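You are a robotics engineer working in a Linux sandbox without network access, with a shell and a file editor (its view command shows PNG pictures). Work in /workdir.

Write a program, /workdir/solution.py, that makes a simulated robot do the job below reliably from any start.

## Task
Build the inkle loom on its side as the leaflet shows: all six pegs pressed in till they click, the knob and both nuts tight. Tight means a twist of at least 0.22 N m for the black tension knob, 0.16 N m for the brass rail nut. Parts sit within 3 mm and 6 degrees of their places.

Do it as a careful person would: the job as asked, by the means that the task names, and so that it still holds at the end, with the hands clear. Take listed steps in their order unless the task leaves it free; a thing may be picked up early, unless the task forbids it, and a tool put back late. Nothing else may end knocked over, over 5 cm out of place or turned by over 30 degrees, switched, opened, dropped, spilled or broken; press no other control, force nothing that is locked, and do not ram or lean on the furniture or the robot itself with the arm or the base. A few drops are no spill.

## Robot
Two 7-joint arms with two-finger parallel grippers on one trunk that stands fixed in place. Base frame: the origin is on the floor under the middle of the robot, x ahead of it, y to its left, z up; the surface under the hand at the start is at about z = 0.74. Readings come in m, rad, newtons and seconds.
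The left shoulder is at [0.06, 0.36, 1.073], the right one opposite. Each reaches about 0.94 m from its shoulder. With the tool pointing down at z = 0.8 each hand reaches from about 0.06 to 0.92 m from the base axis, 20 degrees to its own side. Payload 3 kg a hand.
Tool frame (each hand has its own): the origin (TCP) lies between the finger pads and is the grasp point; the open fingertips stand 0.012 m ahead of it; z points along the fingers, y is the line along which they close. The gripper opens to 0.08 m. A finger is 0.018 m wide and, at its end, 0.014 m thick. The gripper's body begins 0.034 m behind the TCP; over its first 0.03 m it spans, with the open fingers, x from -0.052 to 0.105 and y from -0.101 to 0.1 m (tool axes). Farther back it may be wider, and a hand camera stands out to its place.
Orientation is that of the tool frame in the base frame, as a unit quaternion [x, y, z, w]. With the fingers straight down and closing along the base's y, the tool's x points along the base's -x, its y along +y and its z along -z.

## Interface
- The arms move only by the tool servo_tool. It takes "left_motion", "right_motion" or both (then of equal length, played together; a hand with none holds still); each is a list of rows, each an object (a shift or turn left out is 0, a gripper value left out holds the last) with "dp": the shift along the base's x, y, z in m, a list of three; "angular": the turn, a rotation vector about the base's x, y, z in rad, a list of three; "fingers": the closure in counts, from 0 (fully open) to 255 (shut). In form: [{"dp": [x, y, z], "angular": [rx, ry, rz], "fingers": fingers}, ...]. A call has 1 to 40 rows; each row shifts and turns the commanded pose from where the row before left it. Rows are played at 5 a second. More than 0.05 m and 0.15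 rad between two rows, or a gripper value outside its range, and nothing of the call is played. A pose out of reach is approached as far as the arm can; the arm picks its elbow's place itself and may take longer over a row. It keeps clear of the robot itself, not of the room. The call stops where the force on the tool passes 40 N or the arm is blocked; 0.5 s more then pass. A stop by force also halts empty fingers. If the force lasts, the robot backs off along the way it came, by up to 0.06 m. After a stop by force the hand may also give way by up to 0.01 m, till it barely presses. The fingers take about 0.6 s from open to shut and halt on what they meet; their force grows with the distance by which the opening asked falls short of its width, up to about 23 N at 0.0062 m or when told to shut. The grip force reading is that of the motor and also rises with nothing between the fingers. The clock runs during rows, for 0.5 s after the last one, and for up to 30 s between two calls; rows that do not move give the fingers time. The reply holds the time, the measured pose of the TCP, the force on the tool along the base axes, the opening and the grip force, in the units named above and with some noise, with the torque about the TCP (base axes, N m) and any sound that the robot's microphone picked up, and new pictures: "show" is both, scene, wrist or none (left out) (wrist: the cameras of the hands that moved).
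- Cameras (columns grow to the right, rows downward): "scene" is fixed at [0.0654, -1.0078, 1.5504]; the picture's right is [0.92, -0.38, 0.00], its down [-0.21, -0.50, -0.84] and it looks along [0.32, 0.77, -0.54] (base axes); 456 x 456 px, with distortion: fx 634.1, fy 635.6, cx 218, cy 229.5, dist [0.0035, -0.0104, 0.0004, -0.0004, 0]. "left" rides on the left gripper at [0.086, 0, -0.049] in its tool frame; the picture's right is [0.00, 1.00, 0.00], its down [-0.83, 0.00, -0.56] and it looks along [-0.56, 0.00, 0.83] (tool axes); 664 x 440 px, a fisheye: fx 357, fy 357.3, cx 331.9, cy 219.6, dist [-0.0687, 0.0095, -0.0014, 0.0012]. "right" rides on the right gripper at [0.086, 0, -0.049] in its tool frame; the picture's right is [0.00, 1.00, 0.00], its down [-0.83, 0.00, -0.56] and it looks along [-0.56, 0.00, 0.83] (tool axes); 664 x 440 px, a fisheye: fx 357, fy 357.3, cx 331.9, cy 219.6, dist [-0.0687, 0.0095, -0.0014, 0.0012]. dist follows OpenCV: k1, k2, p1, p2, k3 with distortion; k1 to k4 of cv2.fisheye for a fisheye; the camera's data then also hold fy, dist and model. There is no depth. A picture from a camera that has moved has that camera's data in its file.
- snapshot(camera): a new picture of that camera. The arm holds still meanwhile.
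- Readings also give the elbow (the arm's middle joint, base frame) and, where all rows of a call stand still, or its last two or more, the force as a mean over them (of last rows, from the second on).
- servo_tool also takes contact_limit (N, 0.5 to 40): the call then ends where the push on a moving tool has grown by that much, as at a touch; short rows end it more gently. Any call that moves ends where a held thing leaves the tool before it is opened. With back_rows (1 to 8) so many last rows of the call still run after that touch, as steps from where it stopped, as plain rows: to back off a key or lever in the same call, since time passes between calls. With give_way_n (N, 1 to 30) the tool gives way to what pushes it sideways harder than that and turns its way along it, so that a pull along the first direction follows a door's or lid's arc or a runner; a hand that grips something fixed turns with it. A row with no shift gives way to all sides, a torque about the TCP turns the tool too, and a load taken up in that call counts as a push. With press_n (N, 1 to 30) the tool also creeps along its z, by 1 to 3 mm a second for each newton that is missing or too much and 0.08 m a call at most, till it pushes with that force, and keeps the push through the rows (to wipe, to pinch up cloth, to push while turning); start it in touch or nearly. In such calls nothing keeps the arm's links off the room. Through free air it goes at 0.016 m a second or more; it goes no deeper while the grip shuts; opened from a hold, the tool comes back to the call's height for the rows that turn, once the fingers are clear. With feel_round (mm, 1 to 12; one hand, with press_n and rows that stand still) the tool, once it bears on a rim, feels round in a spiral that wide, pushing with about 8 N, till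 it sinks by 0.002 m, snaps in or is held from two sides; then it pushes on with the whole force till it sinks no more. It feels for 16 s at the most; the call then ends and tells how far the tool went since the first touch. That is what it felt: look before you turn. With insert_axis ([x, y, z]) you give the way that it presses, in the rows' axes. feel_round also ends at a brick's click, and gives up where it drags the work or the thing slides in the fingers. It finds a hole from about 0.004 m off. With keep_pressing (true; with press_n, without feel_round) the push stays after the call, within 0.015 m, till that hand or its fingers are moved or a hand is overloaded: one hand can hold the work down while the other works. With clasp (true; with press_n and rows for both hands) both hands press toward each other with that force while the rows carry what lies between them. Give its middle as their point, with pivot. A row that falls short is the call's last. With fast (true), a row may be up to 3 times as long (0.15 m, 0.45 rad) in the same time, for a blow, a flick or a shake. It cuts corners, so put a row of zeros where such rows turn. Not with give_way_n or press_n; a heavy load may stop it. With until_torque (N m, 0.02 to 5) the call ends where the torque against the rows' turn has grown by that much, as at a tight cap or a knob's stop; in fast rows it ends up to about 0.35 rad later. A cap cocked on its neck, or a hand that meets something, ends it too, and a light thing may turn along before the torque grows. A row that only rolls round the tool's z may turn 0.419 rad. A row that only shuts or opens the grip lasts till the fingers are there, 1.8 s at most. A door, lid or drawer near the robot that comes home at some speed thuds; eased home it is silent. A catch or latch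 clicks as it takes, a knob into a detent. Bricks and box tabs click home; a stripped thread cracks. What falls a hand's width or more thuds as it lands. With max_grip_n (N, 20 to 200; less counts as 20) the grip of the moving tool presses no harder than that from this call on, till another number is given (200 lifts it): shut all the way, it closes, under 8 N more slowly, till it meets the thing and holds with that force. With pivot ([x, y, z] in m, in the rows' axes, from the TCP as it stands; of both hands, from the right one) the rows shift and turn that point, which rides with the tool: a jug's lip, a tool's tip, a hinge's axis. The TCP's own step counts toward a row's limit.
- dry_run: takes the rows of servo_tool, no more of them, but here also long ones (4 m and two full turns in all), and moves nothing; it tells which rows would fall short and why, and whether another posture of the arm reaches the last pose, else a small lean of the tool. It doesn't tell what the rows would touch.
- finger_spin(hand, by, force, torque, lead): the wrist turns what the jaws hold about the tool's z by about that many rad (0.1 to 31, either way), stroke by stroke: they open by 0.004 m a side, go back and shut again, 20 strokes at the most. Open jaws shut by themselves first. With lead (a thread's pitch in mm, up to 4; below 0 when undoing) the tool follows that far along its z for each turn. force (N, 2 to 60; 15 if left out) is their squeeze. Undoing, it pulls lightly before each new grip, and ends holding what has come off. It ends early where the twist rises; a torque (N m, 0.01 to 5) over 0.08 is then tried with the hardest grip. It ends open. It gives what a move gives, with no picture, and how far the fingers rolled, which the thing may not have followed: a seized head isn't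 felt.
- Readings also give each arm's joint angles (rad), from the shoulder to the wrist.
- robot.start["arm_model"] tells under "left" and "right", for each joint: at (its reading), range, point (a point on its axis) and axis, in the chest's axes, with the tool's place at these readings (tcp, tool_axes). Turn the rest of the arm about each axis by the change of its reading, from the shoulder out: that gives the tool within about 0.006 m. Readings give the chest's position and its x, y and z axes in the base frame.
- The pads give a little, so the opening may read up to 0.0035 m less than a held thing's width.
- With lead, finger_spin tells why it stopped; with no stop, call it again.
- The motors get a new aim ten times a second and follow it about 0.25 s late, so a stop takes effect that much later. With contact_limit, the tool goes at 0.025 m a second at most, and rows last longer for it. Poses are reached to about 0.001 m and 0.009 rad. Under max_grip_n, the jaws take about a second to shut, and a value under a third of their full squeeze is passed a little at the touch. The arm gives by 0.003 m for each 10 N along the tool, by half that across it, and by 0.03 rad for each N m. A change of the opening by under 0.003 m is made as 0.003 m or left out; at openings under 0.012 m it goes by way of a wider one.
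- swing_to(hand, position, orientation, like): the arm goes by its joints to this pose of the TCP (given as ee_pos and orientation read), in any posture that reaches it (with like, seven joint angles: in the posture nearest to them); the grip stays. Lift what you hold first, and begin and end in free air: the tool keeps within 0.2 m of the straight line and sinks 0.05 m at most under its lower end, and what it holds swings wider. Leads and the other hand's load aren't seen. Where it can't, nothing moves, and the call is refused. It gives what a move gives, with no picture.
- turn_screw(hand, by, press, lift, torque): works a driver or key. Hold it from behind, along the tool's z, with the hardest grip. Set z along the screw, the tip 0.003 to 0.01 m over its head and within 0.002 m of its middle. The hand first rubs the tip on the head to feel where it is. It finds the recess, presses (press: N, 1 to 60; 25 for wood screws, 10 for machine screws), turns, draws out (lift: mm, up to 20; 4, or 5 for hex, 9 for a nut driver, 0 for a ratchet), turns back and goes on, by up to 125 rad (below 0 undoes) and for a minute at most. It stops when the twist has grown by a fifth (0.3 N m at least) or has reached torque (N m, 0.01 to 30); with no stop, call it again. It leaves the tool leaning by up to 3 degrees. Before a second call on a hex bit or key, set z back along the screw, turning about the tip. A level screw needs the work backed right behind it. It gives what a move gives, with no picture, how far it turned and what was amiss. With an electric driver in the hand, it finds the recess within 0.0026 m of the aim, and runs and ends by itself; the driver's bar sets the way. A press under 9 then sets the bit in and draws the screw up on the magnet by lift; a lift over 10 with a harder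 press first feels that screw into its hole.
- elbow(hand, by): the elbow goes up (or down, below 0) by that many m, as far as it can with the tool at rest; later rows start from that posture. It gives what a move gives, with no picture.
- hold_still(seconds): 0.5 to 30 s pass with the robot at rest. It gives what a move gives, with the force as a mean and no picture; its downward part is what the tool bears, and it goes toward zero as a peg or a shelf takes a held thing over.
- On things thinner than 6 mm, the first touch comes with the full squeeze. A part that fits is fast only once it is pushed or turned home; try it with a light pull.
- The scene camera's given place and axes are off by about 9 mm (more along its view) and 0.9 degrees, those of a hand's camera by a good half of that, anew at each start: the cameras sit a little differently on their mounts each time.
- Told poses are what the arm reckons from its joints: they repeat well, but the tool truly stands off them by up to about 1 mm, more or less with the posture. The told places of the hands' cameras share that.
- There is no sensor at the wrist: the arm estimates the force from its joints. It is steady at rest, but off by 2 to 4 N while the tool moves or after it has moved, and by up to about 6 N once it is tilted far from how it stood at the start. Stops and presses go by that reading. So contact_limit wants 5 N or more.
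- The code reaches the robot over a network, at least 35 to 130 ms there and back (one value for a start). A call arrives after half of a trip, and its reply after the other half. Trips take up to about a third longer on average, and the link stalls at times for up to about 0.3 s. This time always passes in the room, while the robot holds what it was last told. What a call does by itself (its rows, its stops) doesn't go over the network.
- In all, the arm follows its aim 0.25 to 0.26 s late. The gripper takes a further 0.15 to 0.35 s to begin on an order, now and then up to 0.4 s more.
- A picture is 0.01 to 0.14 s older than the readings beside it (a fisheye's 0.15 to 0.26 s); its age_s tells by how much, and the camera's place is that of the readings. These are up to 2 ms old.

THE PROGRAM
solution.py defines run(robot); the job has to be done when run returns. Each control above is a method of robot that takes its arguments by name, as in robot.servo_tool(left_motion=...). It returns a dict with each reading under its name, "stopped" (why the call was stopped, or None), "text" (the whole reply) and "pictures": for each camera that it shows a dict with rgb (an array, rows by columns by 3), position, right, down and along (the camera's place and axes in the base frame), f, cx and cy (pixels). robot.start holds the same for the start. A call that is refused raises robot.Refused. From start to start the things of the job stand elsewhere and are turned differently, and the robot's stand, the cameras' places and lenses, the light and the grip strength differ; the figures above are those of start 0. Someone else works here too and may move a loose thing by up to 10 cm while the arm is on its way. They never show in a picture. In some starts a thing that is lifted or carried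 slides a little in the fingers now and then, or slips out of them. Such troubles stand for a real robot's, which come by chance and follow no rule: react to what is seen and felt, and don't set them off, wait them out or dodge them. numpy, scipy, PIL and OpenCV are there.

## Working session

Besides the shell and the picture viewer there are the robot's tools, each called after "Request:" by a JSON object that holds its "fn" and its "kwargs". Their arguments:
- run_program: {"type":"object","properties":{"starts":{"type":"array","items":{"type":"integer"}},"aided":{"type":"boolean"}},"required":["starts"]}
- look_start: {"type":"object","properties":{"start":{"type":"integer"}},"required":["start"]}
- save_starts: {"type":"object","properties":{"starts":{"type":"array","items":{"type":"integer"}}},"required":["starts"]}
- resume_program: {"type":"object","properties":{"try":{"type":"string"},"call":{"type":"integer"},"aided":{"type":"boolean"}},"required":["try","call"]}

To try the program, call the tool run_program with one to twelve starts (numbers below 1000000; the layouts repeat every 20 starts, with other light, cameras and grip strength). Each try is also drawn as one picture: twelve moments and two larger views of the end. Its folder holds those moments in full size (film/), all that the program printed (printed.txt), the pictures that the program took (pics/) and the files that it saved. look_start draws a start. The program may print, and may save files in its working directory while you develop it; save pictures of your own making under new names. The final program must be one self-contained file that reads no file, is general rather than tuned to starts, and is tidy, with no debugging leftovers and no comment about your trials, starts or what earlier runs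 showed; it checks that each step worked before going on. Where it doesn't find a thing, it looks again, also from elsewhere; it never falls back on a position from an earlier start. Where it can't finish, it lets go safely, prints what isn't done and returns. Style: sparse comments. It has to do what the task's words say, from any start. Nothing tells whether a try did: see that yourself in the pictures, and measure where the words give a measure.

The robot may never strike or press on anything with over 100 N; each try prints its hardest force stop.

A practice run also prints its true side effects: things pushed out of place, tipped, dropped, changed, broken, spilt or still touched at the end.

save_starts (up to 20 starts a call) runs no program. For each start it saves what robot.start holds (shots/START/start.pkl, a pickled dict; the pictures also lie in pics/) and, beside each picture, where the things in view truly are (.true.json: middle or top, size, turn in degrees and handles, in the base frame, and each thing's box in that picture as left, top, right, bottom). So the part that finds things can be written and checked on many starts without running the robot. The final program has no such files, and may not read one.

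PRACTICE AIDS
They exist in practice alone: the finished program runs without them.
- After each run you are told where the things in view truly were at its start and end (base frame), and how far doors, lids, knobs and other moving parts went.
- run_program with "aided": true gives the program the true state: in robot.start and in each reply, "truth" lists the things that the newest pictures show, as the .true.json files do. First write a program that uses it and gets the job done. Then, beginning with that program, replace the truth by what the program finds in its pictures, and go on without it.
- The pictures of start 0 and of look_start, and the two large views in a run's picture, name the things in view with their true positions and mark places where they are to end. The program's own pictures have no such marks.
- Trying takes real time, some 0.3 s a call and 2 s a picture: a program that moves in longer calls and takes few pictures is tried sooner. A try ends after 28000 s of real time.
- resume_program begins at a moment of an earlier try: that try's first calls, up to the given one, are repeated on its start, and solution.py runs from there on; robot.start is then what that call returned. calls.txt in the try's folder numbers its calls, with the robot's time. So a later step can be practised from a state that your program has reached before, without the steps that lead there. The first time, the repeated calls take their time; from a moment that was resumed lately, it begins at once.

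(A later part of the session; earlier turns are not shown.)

Request:
{"fn": "run_program", "kwargs": {"starts": [3008,3009,3010,3011,3012,3013,3014,3015,3016,3017,3018,3019]}}

```text
start 3008: the program ran to its end; ended at 1616 s after 1011 calls; force stops 0; side effects: none; picture: runs/049_start3008/film.png
truly, at the start (base frame, m): loom frame middle [0.462, 0.024, 0.812], turned -91.0 degrees; steel loom washer middle [0.364, -0.225, 0.758], turned -91.0 degrees; dark tension sleeve middle [0.548, -0.273, 0.785], turned 143.0 degrees; dark side rail middle [0.296, 0.026, 0.763], turned -91.0 degrees; warp peg middle [0.38, 0.35, 0.801], turned -91.0 degrees; warp peg middle [0.379, 0.295, 0.801], turned -91.0 degrees; warp peg middle [0.44, 0.349, 0.801], turned -91.0 degrees; warp peg middle [0.439, 0.294, 0.801], turned -91.0 degrees; warp peg middle [0.5, 0.349, 0.801], turned -91.0 degrees; warp peg middle [0.499, 0.294, 0.801], turned -91.0 degrees; black tension knob middle [0.403, -0.285, 0.758], turned 97.0 degrees; brass rail nut middle [0.563, -0.207, 0.758], turned -72.0 degrees; brass rail nut middle [0.517, -0.322, 0.758], turned -142.0 degrees; warp peg holder middle [0.439, 0.322, 0.759], turned -91.0 degrees; loom leaflet middle [0.745, 0.129, 0.873], turned -89.0 degrees; swift knob middle [0.64, 0.667, 0.757], turned -90.0 degrees
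truly, at the end (base frame, m): loom frame middle [0.452, 0.028, 0.812], turned -96.0 degrees; dark tension sleeve middle [0.506, 0.148, 0.807], turned 168.0 degrees; dark side rail middle [0.382, 0.036, 0.855], turned -96.0 degrees; warp peg middle [0.529, 0.055, 0.803], turned -96.0 degrees; warp peg middle [0.512, -0.109, 0.804], turned -96.0 degrees; warp peg middle [0.467, 0.062, 0.803], turned -95.0 degrees; warp peg middle [0.449, -0.102, 0.803], turned -96.0 degrees; warp peg middle [0.385, 0.07, 0.803], turned -96.0 degrees; warp peg middle [0.375, -0.029, 0.803], turned -96.0 degrees; black tension knob middle [0.507, 0.148, 0.85], turned 112.0 degrees; brass rail nut middle [0.364, -0.124, 0.869], turned -113.0 degrees; brass rail nut middle [0.398, 0.195, 0.869], turned 135.0 degrees; swift arm middle [0.53, 0.742, 0.748], turned -90.0 degrees; swift knob middle [0.64, 0.667, 0.757], turned -90.0 degrees; brass collar middle [0.64, 0.737, 0.746], turned -90.0 degrees; warp peg holder middle [0.44, 0.322, 0.759], turned -91.0 degrees
Trying again, as the nut is not where it was.
The loom is built.

start 3009: the program ran to its end; ended at 1558 s after 917 calls; force stops 0; side effects: none; picture: runs/049_start3009/film.png
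truly, at the start (base frame, m): loom frame middle [0.542, -0.087, 0.812], turned 81.0 degrees; steel loom washer middle [0.436, -0.326, 0.758], turned -89.0 degrees; dark tension sleeve middle [0.579, -0.423, 0.785], turned -97.0 degrees; dark side rail middle [0.376, 0.192, 0.759], turned -88.0 degrees; warp peg middle [0.437, 0.249, 0.801], turned -89.0 degrees; warp peg middle [0.438, 0.194, 0.801], turned -89.0 degrees; warp peg middle [0.497, 0.25, 0.801], turned -89.0 degrees; warp peg middle [0.498, 0.195, 0.801], turned -89.0 degrees; warp peg middle [0.557, 0.251, 0.801], turned -89.0 degrees; warp peg middle [0.558, 0.196, 0.801], turned -89.0 degrees; black tension knob middle [0.472, -0.467, 0.748], turned 18.0 degrees; brass rail nut middle [0.481, -0.351, 0.758], turned -13.0 degrees; brass rail nut middle [0.547, -0.368, 0.758], turned -83.0 degrees; warp peg holder middle [0.498, 0.222, 0.759], turned -89.0 degrees; green project board middle [0.492, -0.075, 0.748], turned -89.0 degrees; loom leaflet middle [0.837, -0.067, 0.873], turned -73.0 degrees
truly, at the end (base frame, m): loom frame middle [0.542, -0.094, 0.812], turned 76.0 degrees; steel loom washer middle [0.471, -0.205, 0.77], turned -95.0 degrees; dark tension sleeve middle [0.47, -0.205, 0.807], turned -102.0 degrees; dark side rail middle [0.61, -0.112, 0.855], turned -104.0 degrees; warp peg middle [0.523, -0.125, 0.803], turned -95.0 degrees; warp peg middle [0.602, -0.145, 0.803], turned -94.0 degrees; warp peg middle [0.563, 0.035, 0.803], turned -95.0 degrees; warp peg middle [0.627, -0.048, 0.803], turned -95.0 degrees; warp peg middle [0.502, 0.05, 0.803], turned -93.0 degrees; warp peg middle [0.462, -0.11, 0.803], turned -109.0 degrees; brass rail nut middle [0.65, 0.044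, 0.869], turned -107.0 degrees; swift arm middle [0.58, 0.642, 0.748], turned -90.0 degrees; swift knob middle [0.69, 0.567, 0.757], turned -90.0 degrees; brass collar middle [0.69, 0.637, 0.746], turned -90.0 degrees; white glide washer middle [0.69, 0.717, 0.755], turned -90.0 degrees; washer rest middle [0.69, 0.717, 0.746], turned -90.0 degrees
The loom is built.

start 3010: the program ran to its end; ended at 1553 s after 917 calls; force stops 0; side effects: none; picture: runs/049_start3010/film.png
truly, at the start (base frame, m): loom frame middle [0.532, -0.023, 0.812], turned -102.0 degrees; steel loom washer middle [0.408, -0.278, 0.758], turned -91.0 degrees; dark tension sleeve middle [0.615, -0.334, 0.785], turned 96.0 degrees; dark side rail middle [0.342, -0.027, 0.763], turned -91.0 degrees; warp peg middle [0.427, 0.297, 0.801], turned -91.0 degrees; warp peg middle [0.426, 0.242, 0.801], turned -91.0 degrees; warp peg middle [0.487, 0.296, 0.801], turned -91.0 degrees; warp peg middle [0.486, 0.241, 0.801], turned -91.0 degrees; warp peg middle [0.547, 0.295, 0.801], turned -91.0 degrees; warp peg middle [0.546, 0.24, 0.801], turned -91.0 degrees; black tension knob middle [0.553, -0.264, 0.758], turned 63.0 degrees; brass rail nut middle [0.493, -0.361, 0.758], turned 6.0 degrees; brass rail nut middle [0.557, -0.398, 0.758], turned -14.0 degrees; green project board middle [0.472, -0.029, 0.748], turned -91.0 degrees; warp peg holder middle [0.487, 0.268, 0.759], turned -91.0 degrees; loom leaflet middle [0.816, -0.006, 0.873], turned -92.0 degrees
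truly, at the end (base frame, m): loom frame middle [0.527, -0.021, 0.812], turned -104.0 degrees; steel loom washer middle [0.599, 0.09, 0.77], turned -92.0 degrees; dark tension sleeve middle [0.598, 0.09, 0.807], turned 94.0 degrees; dark side rail middle [0.458, -0.004, 0.855], turned -104.0 degrees; warp peg middle [0.608, -0.005, 0.803], turned -92.0 degrees; warp peg middle [0.568, -0.165, 0.803], turned -93.0 degrees; warp peg middle [0.507, -0.15, 0.803], turned -92.0 degrees; warp peg middle [0.546, 0.01, 0.803], turned -92.0 degrees; black tension knob middle [0.598, 0.09, 0.85], turned 38.0 degrees; brass rail nut middle [0.497, 0.151, 0.869], turned -16.0 degrees
The loom is built.

start 3011: the program ran to its end; ended at 1661 s after 1013 calls; force stops 0; side effects: none; picture: runs/049_start3011/film.png
truly, at the start (base frame, m): loom frame middle [0.492, -0.076, 0.812], turned -88.0 degrees; steel loom washer middle [0.425, -0.323, 0.758], turned -90.0 degrees; dark tension sleeve middle [0.626, -0.165, 0.785], turned -106.0 degrees; dark side rail middle [0.315, -0.023, 0.754], turned -90.0 degrees; warp peg middle [0.435, 0.252, 0.801], turned -90.0 degrees; warp peg middle [0.435, 0.197, 0.801], turned -90.0 degrees; warp peg middle [0.495, 0.252, 0.801], turned -90.0 degrees; warp peg middle [0.495, 0.197, 0.801], turned -90.0 degrees; warp peg middle [0.555, 0.252, 0.801], turned -90.0 degrees; warp peg middle [0.555, 0.197, 0.801], turned -90.0 degrees; black tension knob middle [0.468, -0.458, 0.75], turned 4.0 degrees; brass rail nut middle [0.522, -0.346, 0.758], turned -164.0 degrees; brass rail nut middle [0.607, -0.415, 0.758], turned -155.0 degrees; loom leaflet middle [0.797, -0.109, 0.873], turned -91.0 degrees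; warp peg holder middle [0.495, 0.224, 0.759], turned -90.0 degrees; green project board middle [0.485, -0.073, 0.748], turned -90.0 degrees
truly, at the end (base frame, m): loom frame middle [0.481, -0.083, 0.812], turned -93.0 degrees; steel loom washer middle [0.53, 0.039, 0.77], turned -80.0 degrees; dark tension sleeve middle [0.53, 0.039, 0.807], turned -111.0 degrees; dark side rail middle [0.41, -0.079, 0.855], turned -93.0 degrees; warp peg middle [0.557, -0.052, 0.803], turned -95.0 degrees; warp peg middle [0.548, -0.217, 0.803], turned -96.0 degrees; warp peg middle [0.494, -0.049, 0.803], turned -96.0 degrees; warp peg middle [0.485, -0.214, 0.803], turned -96.0 degrees; warp peg middle [0.412, -0.045, 0.803], turned -95.0 degrees; warp peg middle [0.407, -0.145, 0.803], turned -171.0 degrees; black tension knob middle [0.53, 0.039, 0.85], turned 114.0 degrees; brass rail nut middle [0.402, -0.239, 0.869], turned 177.0 degrees
Trying again, as the nut slipped out of the fingers.
The loom is built.

start 3012: the program ran to its end; ended at 1532 s after 989 calls; force stops 0; side effects: none; picture: runs/049_start3012/film.png
truly, at the start (base frame, m): loom frame middle [0.555, -0.054, 0.812], turned 95.0 degrees; steel loom washer middle [0.425, -0.273, 0.758], turned -90.0 degrees; dark tension sleeve middle [0.63, -0.354, 0.785], turned -111.0 degrees; dark side rail middle [0.308, 0.172, 0.752], turned -89.0 degrees; warp peg middle [0.435, 0.302, 0.801], turned -90.0 degrees; warp peg middle [0.435, 0.247, 0.801], turned -90.0 degrees; warp peg middle [0.495, 0.302, 0.801], turned -90.0 degrees; warp peg middle [0.495, 0.247, 0.801], turned -90.0 degrees; warp peg middle [0.555, 0.302, 0.801], turned -90.0 degrees; warp peg middle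 [0.555, 0.247, 0.801], turned -90.0 degrees; black tension knob middle [0.495, -0.273, 0.758], turned -90.0 degrees; brass rail nut middle [0.567, -0.323, 0.758], turned 81.0 degrees; brass rail nut middle [0.42, -0.319, 0.758], turned -96.0 degrees; warp peg holder middle [0.495, 0.275, 0.759], turned -90.0 degrees; green project board middle [0.485, -0.023, 0.748], turned -90.0 degrees; loom leaflet middle [0.837, -0.027, 0.873], turned -92.0 degrees
truly, at the end (base frame, m): loom frame middle [0.558, -0.06, 0.812], turned 92.0 degrees; steel loom washer middle [0.52, -0.186, 0.77], turned -108.0 degrees; dark tension sleeve middle [0.519, -0.186, 0.807], turned -115.0 degrees; dark side rail middle [0.629, -0.058, 0.855], turned -88.0 degrees; warp peg middle [0.542, 0.07, 0.803], turned -78.0 degrees; warp peg middle [0.479, 0.068, 0.803], turned -93.0 degrees; brass rail nut middle [0.634, -0.217, 0.869], turned 59.0 degrees; swift arm middle [0.58, 0.692, 0.748], turned -90.0 degrees
Trying again, as the knob is not where it was.
The loom is built.

start 3013: the program ran to its end; ended at 2307 s after 1460 calls; force stops 0; side effects: none; picture: runs/049_start3013/film.png
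truly, at the start (base frame, m): loom frame middle [0.571, -0.023, 0.812], turned -90.0 degrees; steel loom washer middle [0.475, -0.273, 0.758], turned -90.0 degrees; dark tension sleeve middle [0.661, -0.294, 0.785], turned 80.0 degrees; dark side rail middle [0.405, -0.023, 0.763], turned -90.0 degrees; warp peg middle [0.485, 0.302, 0.801], turned -90.0 degrees; warp peg middle [0.485, 0.247, 0.801], turned -90.0 degrees; warp peg middle [0.545, 0.302, 0.801], turned -90.0 degrees; warp peg middle [0.545, 0.247, 0.801], turned -90.0 degrees; warp peg middle [0.605, 0.302, 0.801], turned -90.0 degrees; warp peg middle [0.605, 0.247, 0.801], turned -90.0 degrees; black tension knob middle [0.519, -0.406, 0.753], turned 28.0 degrees; brass rail nut middle [0.643, -0.417, 0.752], turned -174.0 degrees; brass rail nut middle [0.531, -0.345, 0.758], turned -132.0 degrees; warp peg holder middle [0.545, 0.275, 0.759], turned -90.0 degrees; green project board middle [0.535, -0.023, 0.748], turned -90.0 degrees
truly, at the end (base frame, m): loom frame middle [0.566, -0.023, 0.812], turned -92.0 degrees; steel loom washer middle [0.612, 0.101, 0.77], turned -92.0 degrees; dark tension sleeve middle [0.611, 0.101, 0.807], turned 77.0 degrees; dark side rail middle [0.495, -0.022, 0.855], turned -92.0 degrees; warp peg middle [0.641, 0.009, 0.803], turned -92.0 degrees; warp peg middle [0.637, -0.155, 0.803], turned -92.0 degrees; warp peg middle [0.578, 0.011, 0.803], turned -92.0 degrees; warp peg middle [0.574, -0.154, 0.803], turned -91.0 degrees; black tension knob middle [0.612, 0.1, 0.85], turned 159.0 degrees; brass rail nut middle [0.491, -0.181, 0.869], turned -113.0 degrees; brass rail nut middle [0.5, 0.138, 0.869], turned -153.0 degrees; swift arm middle [0.63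, 0.692, 0.748], turned -90.0 degrees
Trying again, as the peg slipped out of the fingers.
Trying again, as the fingers missed the knob.
Trying again, as the rail slipped out of the fingers.
Trying again, as the nut slipped out of the fingers.
The loom is built.

start 3014: the program ran to its end; ended at 1652 s after 986 calls; force stops 0; side effects: none; picture: runs/049_start3014/film.png
truly, at the start (base frame, m): loom frame middle [0.623, -0.024, 0.812], turned -89.0 degrees; steel loom washer middle [0.533, -0.276, 0.758], turned -89.0 degrees; dark tension sleeve middle [0.718, -0.315, 0.785], turned 39.0 degrees; dark side rail middle [0.419, -0.264, 0.752], turned -89.0 degrees; warp peg middle [0.53, 0.299, 0.801], turned -89.0 degrees; warp peg middle [0.531, 0.244, 0.801], turned -89.0 degrees; warp peg middle [0.59, 0.3, 0.801], turned -89.0 degrees; warp peg middle [0.591, 0.245, 0.801], turned -89.0 degrees; warp peg middle [0.65, 0.301, 0.801], turned -89.0 degrees; warp peg middle [0.651, 0.246, 0.801], turned -89.0 degrees; black tension knob middle [0.649, -0.294, 0.758], turned 103.0 degrees; brass rail nut middle [0.578, -0.37, 0.758], turned -145.0 degrees; brass rail nut middle [0.695, -0.417, 0.752], turned -175.0 degrees; warp peg holder middle [0.591, 0.273, 0.759], turned -89.0 degrees; green project board middle [0.587, -0.025, 0.748], turned -89.0 degrees; loom leaflet middle [0.933, 0.002, 0.873], turned -102.0 degrees
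truly, at the end (base frame, m): loom frame middle [0.606, -0.027, 0.812], turned -94.0 degrees; steel loom washer middle [0.657, 0.095, 0.77], turned -97.0 degrees; dark tension sleeve middle [0.656, 0.095, 0.807], turned 34.0 degrees; dark side rail middle [0.536, -0.021, 0.855], turned -94.0 degrees; warp peg middle [0.683, 0.003, 0.802], turned -94.0 degrees; warp peg middle [0.671, -0.162, 0.803], turned -93.0 degrees; warp peg middle [0.62, 0.007, 0.803], turned -94.0 degrees; warp peg middle [0.608, -0.157, 0.803], turned -94.0 degrees; warp peg middle [0.538, 0.013, 0.803], turned -94.0 degrees; warp peg middle [0.531, -0.087, 0.802], turned -110.0 degrees; black tension knob middle [0.657, 0.095, 0.85], turned 72.0 degrees; brass rail nut middle [0.547, 0.138, 0.869], turned -173.0 degrees; brass rail nut middle [0.524, -0.181, 0.869], turned -131.0 degrees; swift arm middle [0.68, 0.692, 0.748], turned -90.0 degrees
The loom is built.

start 3015: the program ran to its end; ended at 1587 s after 917 calls; force stops 0; side effects: none; picture: runs/049_start3015/film.png
truly, at the start (base frame, m): loom frame middle [0.475, 0.066, 0.812], turned -89.0 degrees; steel loom washer middle [0.385, -0.186, 0.758], turned -89.0 degrees; dark tension sleeve middle [0.352, 0.055, 0.785], turned 93.0 degrees; dark side rail middle [0.288, 0.103, 0.763], turned -92.0 degrees; warp peg middle [0.382, 0.389, 0.801], turned -89.0 degrees; warp peg middle [0.383, 0.334, 0.801], turned -89.0 degrees; warp peg middle [0.442, 0.39, 0.801], turned -89.0 degrees; warp peg middle [0.443, 0.335, 0.801], turned -89.0 degrees; warp peg middle [0.502, 0.392, 0.801], turned -89.0 degrees; warp peg middle [0.503, 0.337, 0.801], turned -89.0 degrees; black tension knob middle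 [0.483, -0.244, 0.758], turned 156.0 degrees; brass rail nut middle [0.48, -0.298, 0.758], turned -76.0 degrees; brass rail nut middle [0.54, -0.286, 0.758], turned 102.0 degrees; warp peg holder middle [0.442, 0.363, 0.759], turned -89.0 degrees; green project board middle [0.439, 0.065, 0.748], turned -89.0 degrees; loom leaflet middle [0.741, -0.029, 0.873], turned -92.0 degrees
truly, at the end (base frame, m): loom frame middle [0.455, 0.072, 0.812], turned -94.0 degrees; steel loom washer middle [0.505, 0.194, 0.77], turned -95.0 degrees; dark tension sleeve middle [0.505, 0.193, 0.807], turned 88.0 degrees; dark side rail middle [0.384, 0.077, 0.855], turned -94.0 degrees; warp peg middle [0.531, 0.102, 0.803], turned -93.0 degrees; warp peg middle [0.521, -0.063, 0.803], turned -138.0 degrees; warp peg middle [0.468, 0.106, 0.803], turned -94.0 degrees; warp peg middle [0.458, -0.059, 0.803], turned -94.0 degrees; warp peg middle [0.386, 0.111, 0.803], turned -109.0 degrees; warp peg middle [0.38, 0.011, 0.803], turned -93.0 degrees; black tension knob middle [0.505, 0.194, 0.85], turned 172.0 degrees; brass rail nut middle [0.374, -0.083, 0.869], turned -105.0 degrees; brass rail nut middle [0.394, 0.236, 0.869], turned 85.0 degrees; swift arm middle [0.53, 0.792, 0.748], turned -90.0 degrees; swift knob middle [0.64, 0.717, 0.757], turned -90.0 degrees; warp peg holder middle [0.442, 0.363, 0.759], turned -89.0 degrees
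The loom is built.

start 3016: the program ran to its end; ended at 1607 s after 1056 calls; force stops 0; side effects: none; picture: runs/049_start3016/film.png
truly, at the start (base frame, m): loom frame middle [0.656, -0.002, 0.812], turned 81.0 degrees; steel loom washer middle [0.525, -0.273, 0.758], turned -90.0 degrees; dark tension sleeve middle [0.585, -0.338, 0.785], turned 107.0 degrees; dark side rail middle [0.468, 0.26, 0.758], turned 94.0 degrees; warp peg middle [0.535, 0.302, 0.801], turned -90.0 degrees; warp peg middle [0.535, 0.247, 0.801], turned -90.0 degrees; warp peg middle [0.595, 0.302, 0.801], turned -90.0 degrees; warp peg middle [0.595, 0.247, 0.801], turned -90.0 degrees; warp peg middle [0.655, 0.302, 0.801], turned -90.0 degrees; warp peg middle [0.655, 0.247, 0.801], turned -90.0 degrees; black tension knob middle [0.516, -0.372, 0.758], turned -70.0 degrees; brass rail nut middle [0.638, -0.365, 0.758], turned -56.0 degrees; brass rail nut middle [0.663, -0.416, 0.748], turned -116.0 degrees; warp peg holder middle [0.595, 0.275, 0.759], turned -90.0 degrees; green project board middle [0.585, -0.023, 0.748], turned -90.0 degrees
truly, at the end (base frame, m): loom frame middle [0.661, -0.004, 0.812], turned 78.0 degrees; steel loom washer middle [0.594, -0.117, 0.77], turned -92.0 degrees; dark tension sleeve middle [0.594, -0.117, 0.807], turned 104.0 degrees; dark side rail middle [0.73, -0.019, 0.855], turned 78.0 degrees; warp peg middle [0.643, -0.036, 0.803], turned -93.0 degrees; warp peg middle [0.723, -0.053, 0.803], turned -78.0 degrees; warp peg middle [0.581, -0.023, 0.804], turned -92.0 degrees; warp peg middle [0.744, 0.045, 0.803], turned -93.0 degrees; warp peg middle [0.616, 0.139, 0.804], turned -78.0 degrees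; warp peg middle [0.677, 0.126, 0.803], turned -93.0 degrees; black tension knob middle [0.594, -0.117, 0.85], turned -67.0 degrees; brass rail nut middle [0.697, -0.175, 0.869], turned -78.0 degrees; brass rail nut middle [0.764, 0.138, 0.869], turned 146.0 degrees
Trying again, as the rail is not home.
Trying again, as the nut is not where it was.
The loom is built.

start 3017: the program ran to its end; ended at 1526 s after 966 calls; force stops 0; side effects: none; picture: runs/049_start3017/film.png
truly, at the start (base frame, m): loom frame middle [0.517, -0.041, 0.812], turned -92.0 degrees; steel loom washer middle [0.412, -0.287, 0.758], turned -92.0 degrees; dark tension sleeve middle [0.498, -0.254, 0.785], turned 103.0 degrees; dark side rail middle [0.351, -0.035, 0.763], turned -92.0 degrees; warp peg middle [0.441, 0.287, 0.801], turned -92.0 degrees; warp peg middle [0.44, 0.232, 0.801], turned -92.0 degrees; warp peg middle [0.501, 0.285, 0.801], turned -92.0 degrees; warp peg middle [0.5, 0.23, 0.801], turned -92.0 degrees; warp peg middle [0.561, 0.283, 0.801], turned -92.0 degrees; warp peg middle [0.56, 0.228, 0.801], turned -92.0 degrees; black tension knob middle [0.42, -0.374, 0.758], turned -180.0 degrees; brass rail nut middle [0.606, -0.264, 0.758], turned 146.0 degrees; brass rail nut middle [0.572, -0.386, 0.758], turned 148.0 degrees; warp peg holder middle [0.501, 0.258, 0.759], turned -92.0 degrees; swift knob middle [0.69, 0.617, 0.757], turned -90.0 degrees; loom leaflet middle [0.827, 0.058, 0.873], turned -99.0 degrees
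truly, at the end (base frame, m): loom frame middle [0.512, -0.049, 0.812], turned -94.0 degrees; steel loom washer middle [0.562, 0.073, 0.77], turned -94.0 degrees; dark tension sleeve middle [0.562, 0.074, 0.807], turned 146.0 degrees; dark side rail middle [0.44, -0.044, 0.855], turned -94.0 degrees; warp peg middle [0.588, -0.018, 0.803], turned -108.0 degrees; warp peg middle [0.578, -0.183, 0.802], turned -93.0 degrees; warp peg middle [0.525, -0.014, 0.803], turned -95.0 degrees; warp peg middle [0.515, -0.179, 0.803], turned -93.0 degrees; warp peg middle [0.443, -0.009, 0.803], turned -78.0 degrees; warp peg middle [0.437, -0.109, 0.803], turned -93.0 degrees; black tension knob middle [0.562, 0.074, 0.85], turned 153.0 degrees; brass rail nut middle [0.431, -0.204, 0.869], turned 127.0 degrees; brass rail nut middle [0.451, 0.116, 0.869], turned 129.0 degrees; swift arm middle [0.58, 0.692, 0.748], turned -90.0 degrees
The loom is built.

start 3018: the program ran to its end; ended at 1576 s after 984 calls; force stops 0; side effects: none; picture: runs/049_start3018/film.png
truly, at the start (base frame, m): loom frame middle [0.518, -0.08, 0.812], turned -92.0 degrees; steel loom washer middle [0.412, -0.326, 0.758], turned -92.0 degrees; dark tension sleeve middle [0.59, -0.312, 0.785], turned -54.0 degrees; dark side rail middle [0.352, -0.073, 0.763], turned -92.0 degrees; warp peg middle [0.444, 0.248, 0.801], turned -92.0 degrees; warp peg middle [0.442, 0.193, 0.801], turned -92.0 degrees; warp peg middle [0.504, 0.246, 0.801], turned -92.0 degrees; warp peg middle [0.502, 0.191, 0.801], turned -92.0 degrees; warp peg middle [0.564, 0.244, 0.801], turned -92.0 degrees; warp peg middle [0.562, 0.189, 0.801], turned -92.0 degrees; black tension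 knob middle [0.567, -0.464, 0.753], turned -77.0 degrees; brass rail nut middle [0.5, -0.335, 0.758], turned -16.0 degrees; brass rail nut middle [0.479, -0.426, 0.758], turned -163.0 degrees; warp peg holder middle [0.503, 0.219, 0.759], turned -92.0 degrees; loom leaflet middle [0.786, 0.019, 0.873], turned -91.0 degrees; green project board middle [0.482, -0.078, 0.748], turned -92.0 degrees
truly, at the end (base frame, m): loom frame middle [0.513, -0.08, 0.812], turned -94.0 degrees; steel loom washer middle [0.564, 0.042, 0.77], turned -95.0 degrees; dark tension sleeve middle [0.564, 0.041, 0.807], turned -57.0 degrees; dark side rail middle [0.442, -0.075, 0.855], turned -94.0 degrees; warp peg middle [0.589, -0.051, 0.802], turned -94.0 degrees; warp peg middle [0.577, -0.215, 0.802], turned -93.0 degrees; warp peg middle [0.526, -0.046, 0.803], turned -94.0 degrees; warp peg middle [0.514, -0.21, 0.803], turned -93.0 degrees; warp peg middle [0.445, -0.04, 0.803], turned -109.0 degrees; warp peg middle [0.437, -0.14, 0.803], turned -108.0 degrees; black tension knob middle [0.564, 0.042, 0.85], turned -11.0 degrees; brass rail nut middle [0.43, -0.234, 0.869], turned -37.0 degrees; brass rail nut middle [0.454, 0.085, 0.869], turned 178.0 degrees
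The loom is built.

start 3019: the program ran to its end; ended at 1658 s after 1061 calls; force stops 0; side effects: none; picture: runs/049_start3019/film.png
truly, at the start (base frame, m): loom frame middle [0.521, -0.023, 0.812], turned -90.0 degrees; steel loom washer middle [0.425, -0.273, 0.758], turned -90.0 degrees; dark tension sleeve middle [0.487, -0.285, 0.785], turned -76.0 degrees; dark side rail middle [0.361, -0.047, 0.763], turned 81.0 degrees; warp peg middle [0.435, 0.302, 0.801], turned -90.0 degrees; warp peg middle [0.435, 0.247, 0.801], turned -90.0 degrees; warp peg middle [0.495, 0.302, 0.801], turned -90.0 degrees; warp peg middle [0.495, 0.247, 0.801], turned -90.0 degrees; warp peg middle [0.555, 0.302, 0.801], turned -90.0 degrees; warp peg middle [0.555, 0.247, 0.801], turned -90.0 degrees; black tension knob middle [0.596, -0.417, 0.748], turned -179.0 degrees; brass rail nut middle [0.416, -0.426, 0.748], turned -146.0 degrees; brass rail nut middle [0.576, -0.356, 0.758], turned -154.0 degrees; warp peg holder middle [0.495, 0.274, 0.759], turned -90.0 degrees; green project board middle [0.485, -0.023, 0.748], turned -90.0 degrees; loom leaflet middle [0.806, -0.146, 0.873], turned -82.0 degrees
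truly, at the end (base frame, m): loom frame middle [0.507, -0.025, 0.812], turned -94.0 degrees; steel loom washer middle [0.558, 0.097, 0.77], turned -95.0 degrees; dark tension sleeve middle [0.558, 0.097, 0.807], turned -80.0 degrees; dark side rail middle [0.436, -0.02, 0.855], turned 86.0 degrees; warp peg middle [0.583, 0.005, 0.803], turned -94.0 degrees; warp peg middle [0.572, -0.16, 0.803], turned -95.0 degrees; warp peg middle [0.52, 0.009, 0.803], turned -93.0 degrees; warp peg middle [0.509, -0.155, 0.804], turned -94.0 degrees; warp peg middle [0.439, 0.015, 0.803], turned -79.0 degrees; warp peg middle [0.432, -0.084, 0.803], turned -94.0 degrees; black tension knob middle [0.558, 0.097, 0.85], turned 150.0 degrees; brass rail nut middle [0.425, -0.179, 0.869], turned 1.0 degrees; brass rail nut middle [0.448, 0.14, 0.869], turned -178.0 degrees; swift arm middle [0.58, 0.692, 0.748], turned -90.0 degrees
The loom is built.
```

```bash
cd /workdir; cmp solution.py dev/final_049.py && echo same; cat dev/mont.py; ls -d */ | head -50; ls tries 2>/dev/null | tail -15
```

```text
same
import sys,glob,os,re
from PIL import Image,ImageDraw
# usage: mont.py out dir:call,call ...   (call -1,-2.. = from the end)
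ims=[]
for a in sys.argv[2:]:
    d,cs=a.split(':')
    fs=sorted(glob.glob(f'/workdir/runs/{d}/pics/*.png'),key=lambda f:int(os.path.basename(f).split('_')[0]))
    for c in cs.split(','):
        c=int(c)
        f=fs[c] if c<0 else min(fs,key=lambda f:abs(int(os.path.basename(f).split('_')[0])-c))
        im=Image.open(f).convert('RGB'); ImageDraw.Draw(im).text((5,5),d+' '+os.path.basename(f),fill=(255,255,0)); ims.append(im)
n=len(ims); cols=2 if n<=4 else 3; rows=(n+cols-1)//cols
W,H=(664,440) if cols==2 else (520,345)
o=Image.new('RGB',(cols*W,rows*H))
for k,im in enumerate(ims): o.paste(im.resize((W,H),Image.LANCZOS),(k%cols*W,k//cols*H))
o.save(sys.argv[1])
data/
dev/
pics/
runs/
shots/
src/
src_027/
src_029/
src_038/
src_040/
src_042/
src_047/
src_049/
start0/
```

```bash
cd /workdir; python dev/mont.py dev/a.png 049_start3008:-1 049_start3009:-1 049_start3010:-1 049_start3011:-1 049_start3012:-1 049_start3013:-1; for s in 3008 3009 3010 3011 3012 3013; do echo $s; ls runs/049_start$s/pics/*.png | wc -l; ls runs/049_start$s; done | head -40; cat runs/049_start3012/printed.txt | tail -40
```

```text
3008
127
calls.txt
film
film.png
pics
printed.txt
solution.py
3009
116
calls.txt
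film
film.png
pics
printed.txt
solution.py
3010
121
calls.txt
film
film.png
pics
printed.txt
solution.py
3011
132
calls.txt
film
film.png
pics
printed.txt
solution.py
3012
130
calls.txt
film
film.png
pics
printed.txt
solution.py
Trying again, as the knob is not where it was.
The loom is built.
```

View /workdir/dev/a.png

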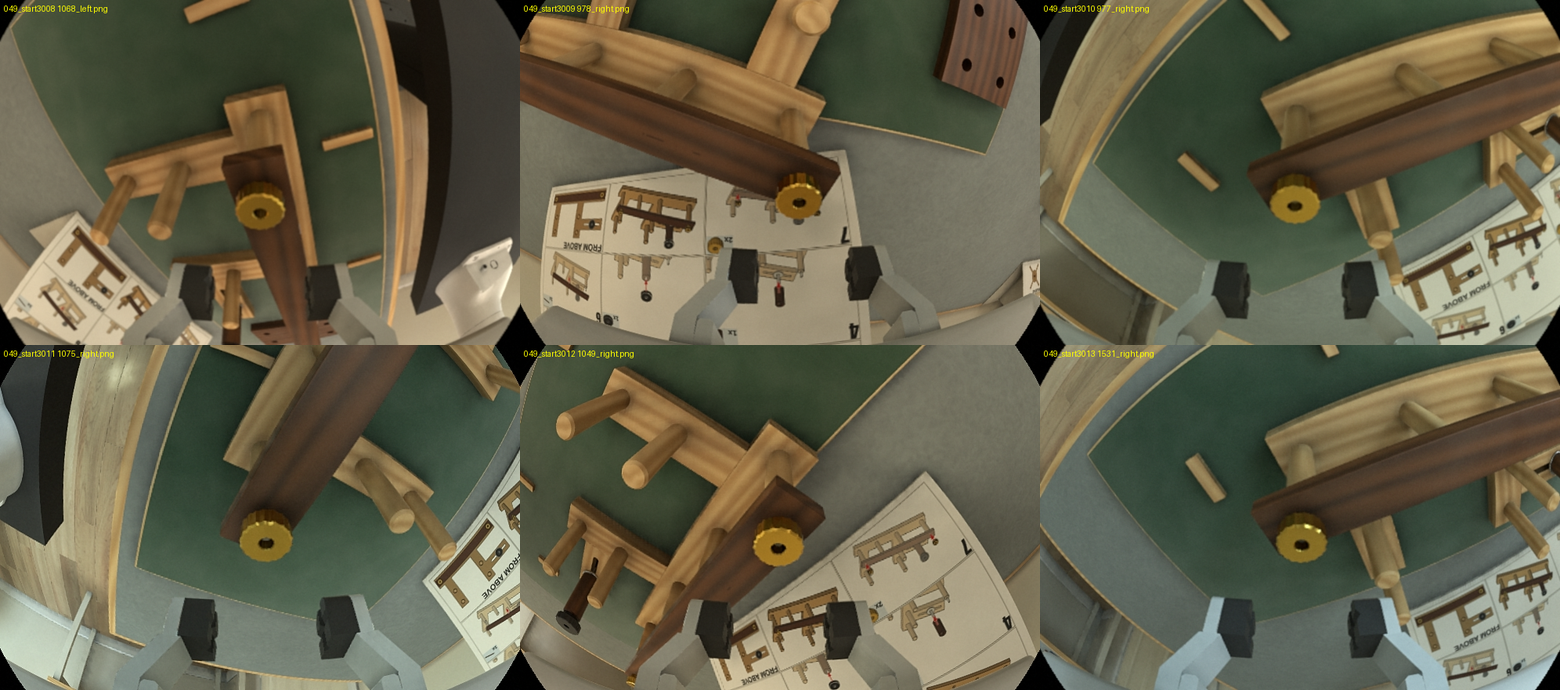

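```bash
cd /workdir; for s in 3008 3009 3010 3011 3013; do echo $s; ls runs/049_start$s/pics/*.png | xargs -n1 basename | sort -n | tail -22 | tr '\n' ' '; echo; done; python dev/mont.py dev/a.png 049_start3008:-8,-14 049_start3009:-8,-14 049_start3010:-8,-14 049_start3011:-8,-14 049_start3013:-8
```

```text
3008
947_right.png 953_right.png 959_right.png 966_right.png 972_right.png 978_right.png 988_left.png 995_left.png 1012_left.png 1020_left.png 1029_left.png 1034_left.png 1039_left.png 1043_left.png 1046_left.png 1049_left.png 1052_left.png 1055_left.png 1058_left.png 1061_left.png 1064_left.png 1068_left.png 
3009
858_right.png 861_right.png 865_right.png 870_right.png 876_right.png 882_right.png 889_right.png 896_right.png 912_right.png 926_right.png 935_right.png 941_right.png 945_right.png 953_right.png 956_right.png 959_right.png 962_right.png 965_right.png 968_right.png 971_right.png 974_right.png 978_right.png 
3010
848_right.png 851_right.png 855_right.png 860_right.png 866_right.png 873_right.png 880_right.png 887_right.png 909_right.png 917_right.png 923_right.png 933_right.png 942_right.png 952_right.png 955_right.png 958_right.png 961_right.png 964_right.png 967_right.png 970_right.png 973_right.png 977_right.png 
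3011
944_right.png 947_right.png 951_right.png 956_right.png 962_right.png 968_right.png 976_right.png 983_right.png 1004_right.png 1017_right.png 1023_right.png 1033_right.png 1040_right.png 1050_right.png 1053_right.png 1056_right.png 1059_right.png 1062_right.png 1065_right.png 1068_right.png 1071_right.png 1075_right.png 
3013
1367_right.png 1374_right.png 1381_right.png 1417_right.png 1423_right.png 1429_right.png 1436_right.png 1443_right.png 1460_right.png 1469_right.png 1479_right.png 1486_right.png 1495_right.png 1505_right.png 1508_right.png 1511_right.png 1514_right.png 1517_right.png 1521_right.png 1524_right.png 1527_right.png 1531_right.png 
```

View /workdir/dev/a.png

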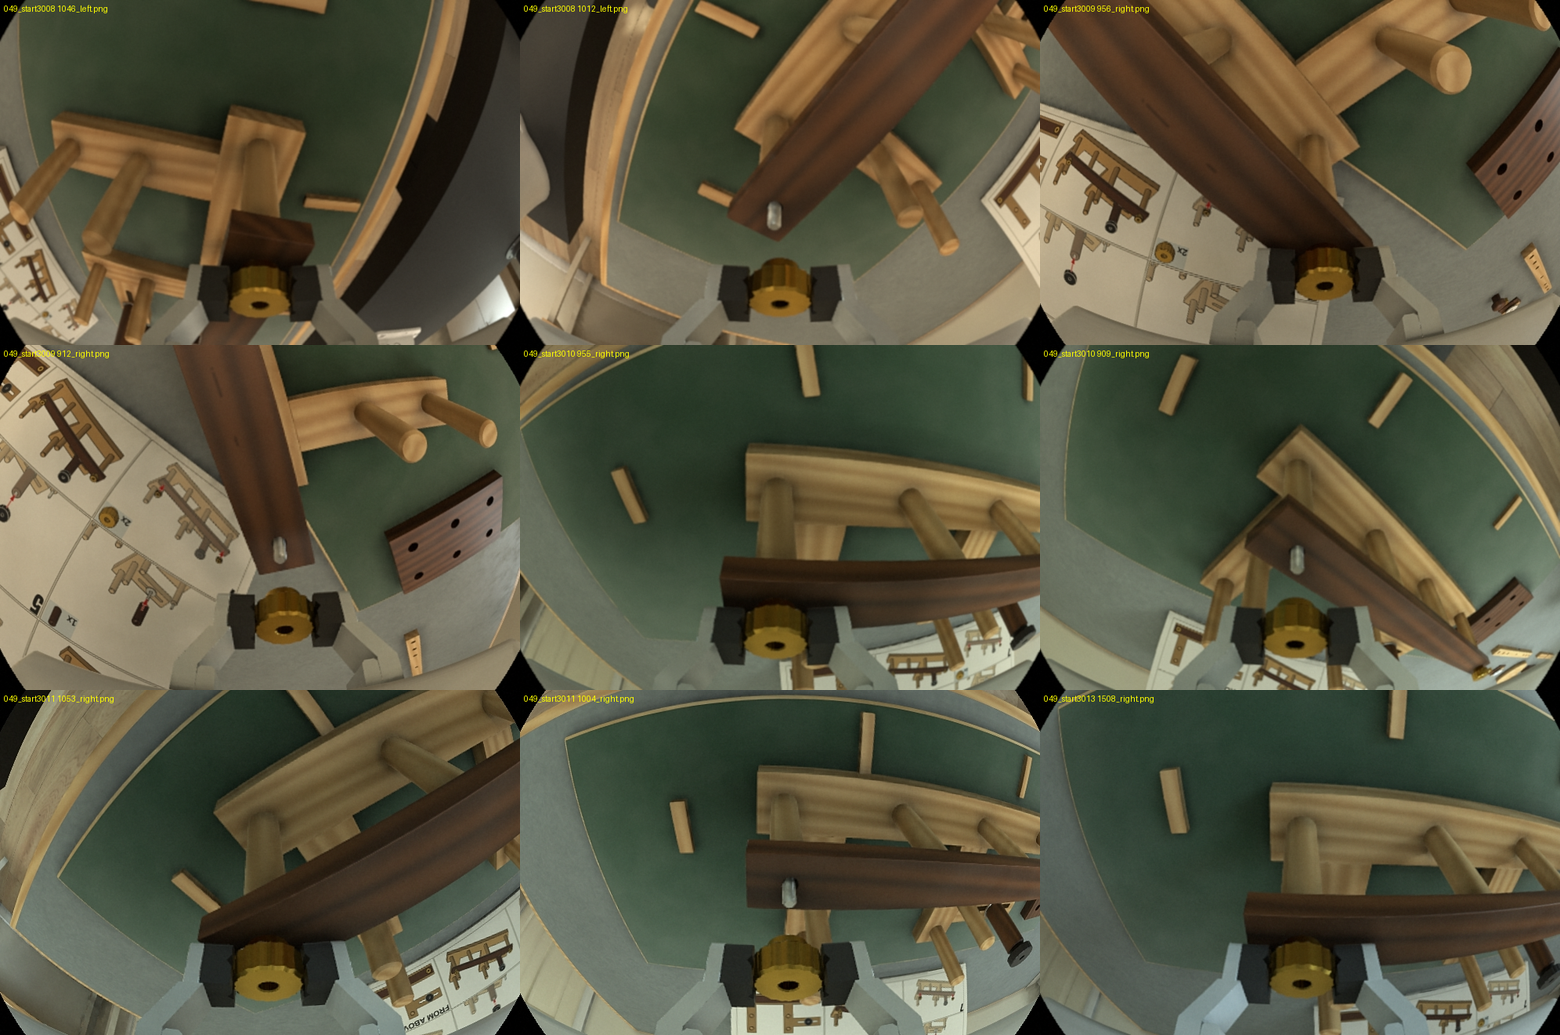

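```bash
cd /workdir; cat runs/049_start3009/calls.txt | grep -n -i "finger_spin" | awk '{print $1,$2,$3}' | tr '\n' ';' | cut -c1-1200; echo; ls runs/049_start3009/pics/*.png | xargs -n1 basename | sort -n | tr '\n' ' '; echo; ls runs/049_start3008/pics/*.png | xargs -n1 basename | sort -n | tr '\n' ' '; echo; grep -n -i "finger_spin" runs/049_start3008/calls.txt | awk '{print $1}' | tr '\n' ';'
```

```text
581:581 747.4 s;590:590 806.9 s;599:599 867.0 s;608:608 896.2 s;754:754 1116.3 s;760:760 1171.3 s;769:769 1228.9 s;773:773 1244.4 s;861:861 1390.1 s;870:870 1447.7 s;875:875 1502.1 s;879:879 1517.2 s;

000_left.png 000_right.png 000_scene.png 009_right.png 015_right.png 021_right.png 027_right.png 034_right.png 040_right.png 047_right.png 057_left.png 063_left.png 069_left.png 076_left.png 082_left.png 089_left.png 095_left.png 101_left.png 107_left.png 114_left.png 120_left.png 132_left.png 139_left.png 164_left.png 169_left.png 190_left.png 197_left.png 221_left.png 227_left.png 238_left.png 244_left.png 272_left.png 277_left.png 291_left.png 297_left.png 321_left.png 332_left.png 349_left.png 355_left.png 387_left.png 392_left.png 415_left.png 421_left.png 450_right.png 456_right.png 462_right.png 470_right.png 477_right.png 494_right.png 502_right.png 508_right.png 515_right.png 526_right.png 534_right.png 540_right.png 560_right.png 574_right.png 580_right.png 587_right.png 593_right.png 600_right.png 607_right.png 625_right.png 636_right.png 646_right.png 656_right.png 665_right.png 675_right.png 678_right.png 681_right.png 686_right.png 694_left.png 699_left.png 708_right.png 715_right.png 738_right.png 748_right.png 754_right.png 760_right.png 767_right.png 773_right.png 780_right.png 787_right.png 807_right.png 815_right.png 822_right.png 831_right.png 836_right.png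 840_right.png 843_right.png 846_right.png 849_right.png 852_right.png 855_right.png 858_right.png 861_right.png 865_right.png 870_right.png 876_right.png 882_right.png 889_right.png 896_right.png 912_right.png 926_right.png 935_right.png 941_right.png 945_right.png 953_right.png 956_right.png 959_right.png 962_right.png 965_right.png 968_right.png 971_right.png 974_right.png 978_right.png 
000_left.png 000_right.png 000_scene.png 009_right.png 015_right.png 021_right.png 026_right.png 033_right.png 039_right.png 046_right.png 056_left.png 062_left.png 068_left.png 075_left.png 081_left.png 088_left.png 094_left.png 100_left.png 106_left.png 117_right.png 123_right.png 142_right.png 149_right.png 174_left.png 179_left.png 197_left.png 204_left.png 235_right.png 240_right.png 259_right.png 265_right.png 294_left.png 300_left.png 319_left.png 325_left.png 356_left.png 379_left.png 390_left.png 406_left.png 412_left.png 436_left.png 441_left.png 452_left.png 458_left.png 486_right.png 491_right.png 498_right.png 509_left.png 516_left.png 530_left.png 540_left.png 554_right.png 561_right.png 567_right.png 574_right.png 580_right.png 593_right.png 609_right.png 615_right.png 621_right.png 627_right.png 635_right.png 642_right.png 659_right.png 670_right.png 677_right.png 687_right.png 691_right.png 698_right.png 701_right.png 704_right.png 707_right.png 711_right.png 719_left.png 725_left.png 734_right.png 740_right.png 759_right.png 771_right.png 777_right.png 783_right.png 789_right.png 795_right.png 802_right.png 809_right.png 827_right.png 842_right.png 848_right.png 855_right.png 861_right.png 871_right.png 874_right.png 877_right.png 880_right.png 883_right.png 886_right.png 889_right.png 892_right.png 896_right.png 901_right.png 907_right.png 914_right.png 924_left.png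 931_left.png 937_left.png 947_right.png 953_right.png 959_right.png 966_right.png 972_right.png 978_right.png 988_left.png 995_left.png 1012_left.png 1020_left.png 1029_left.png 1034_left.png 1039_left.png 1043_left.png 1046_left.png 1049_left.png 1052_left.png 1055_left.png 1058_left.png 1061_left.png 1064_left.png 1068_left.png 
613:613;619:619;628:628;632:632;779:779;785:785;791:791;797:797;953:953;962:962;966:966;971:971;
```

```bash
cd /workdir; python dev/mont.py dev/a.png 049_start3008:561,580,711 049_start3009:686,865,738 049_start3010:855 049_start3011:951 049_start3013:1367
```

```text
(no output)
```

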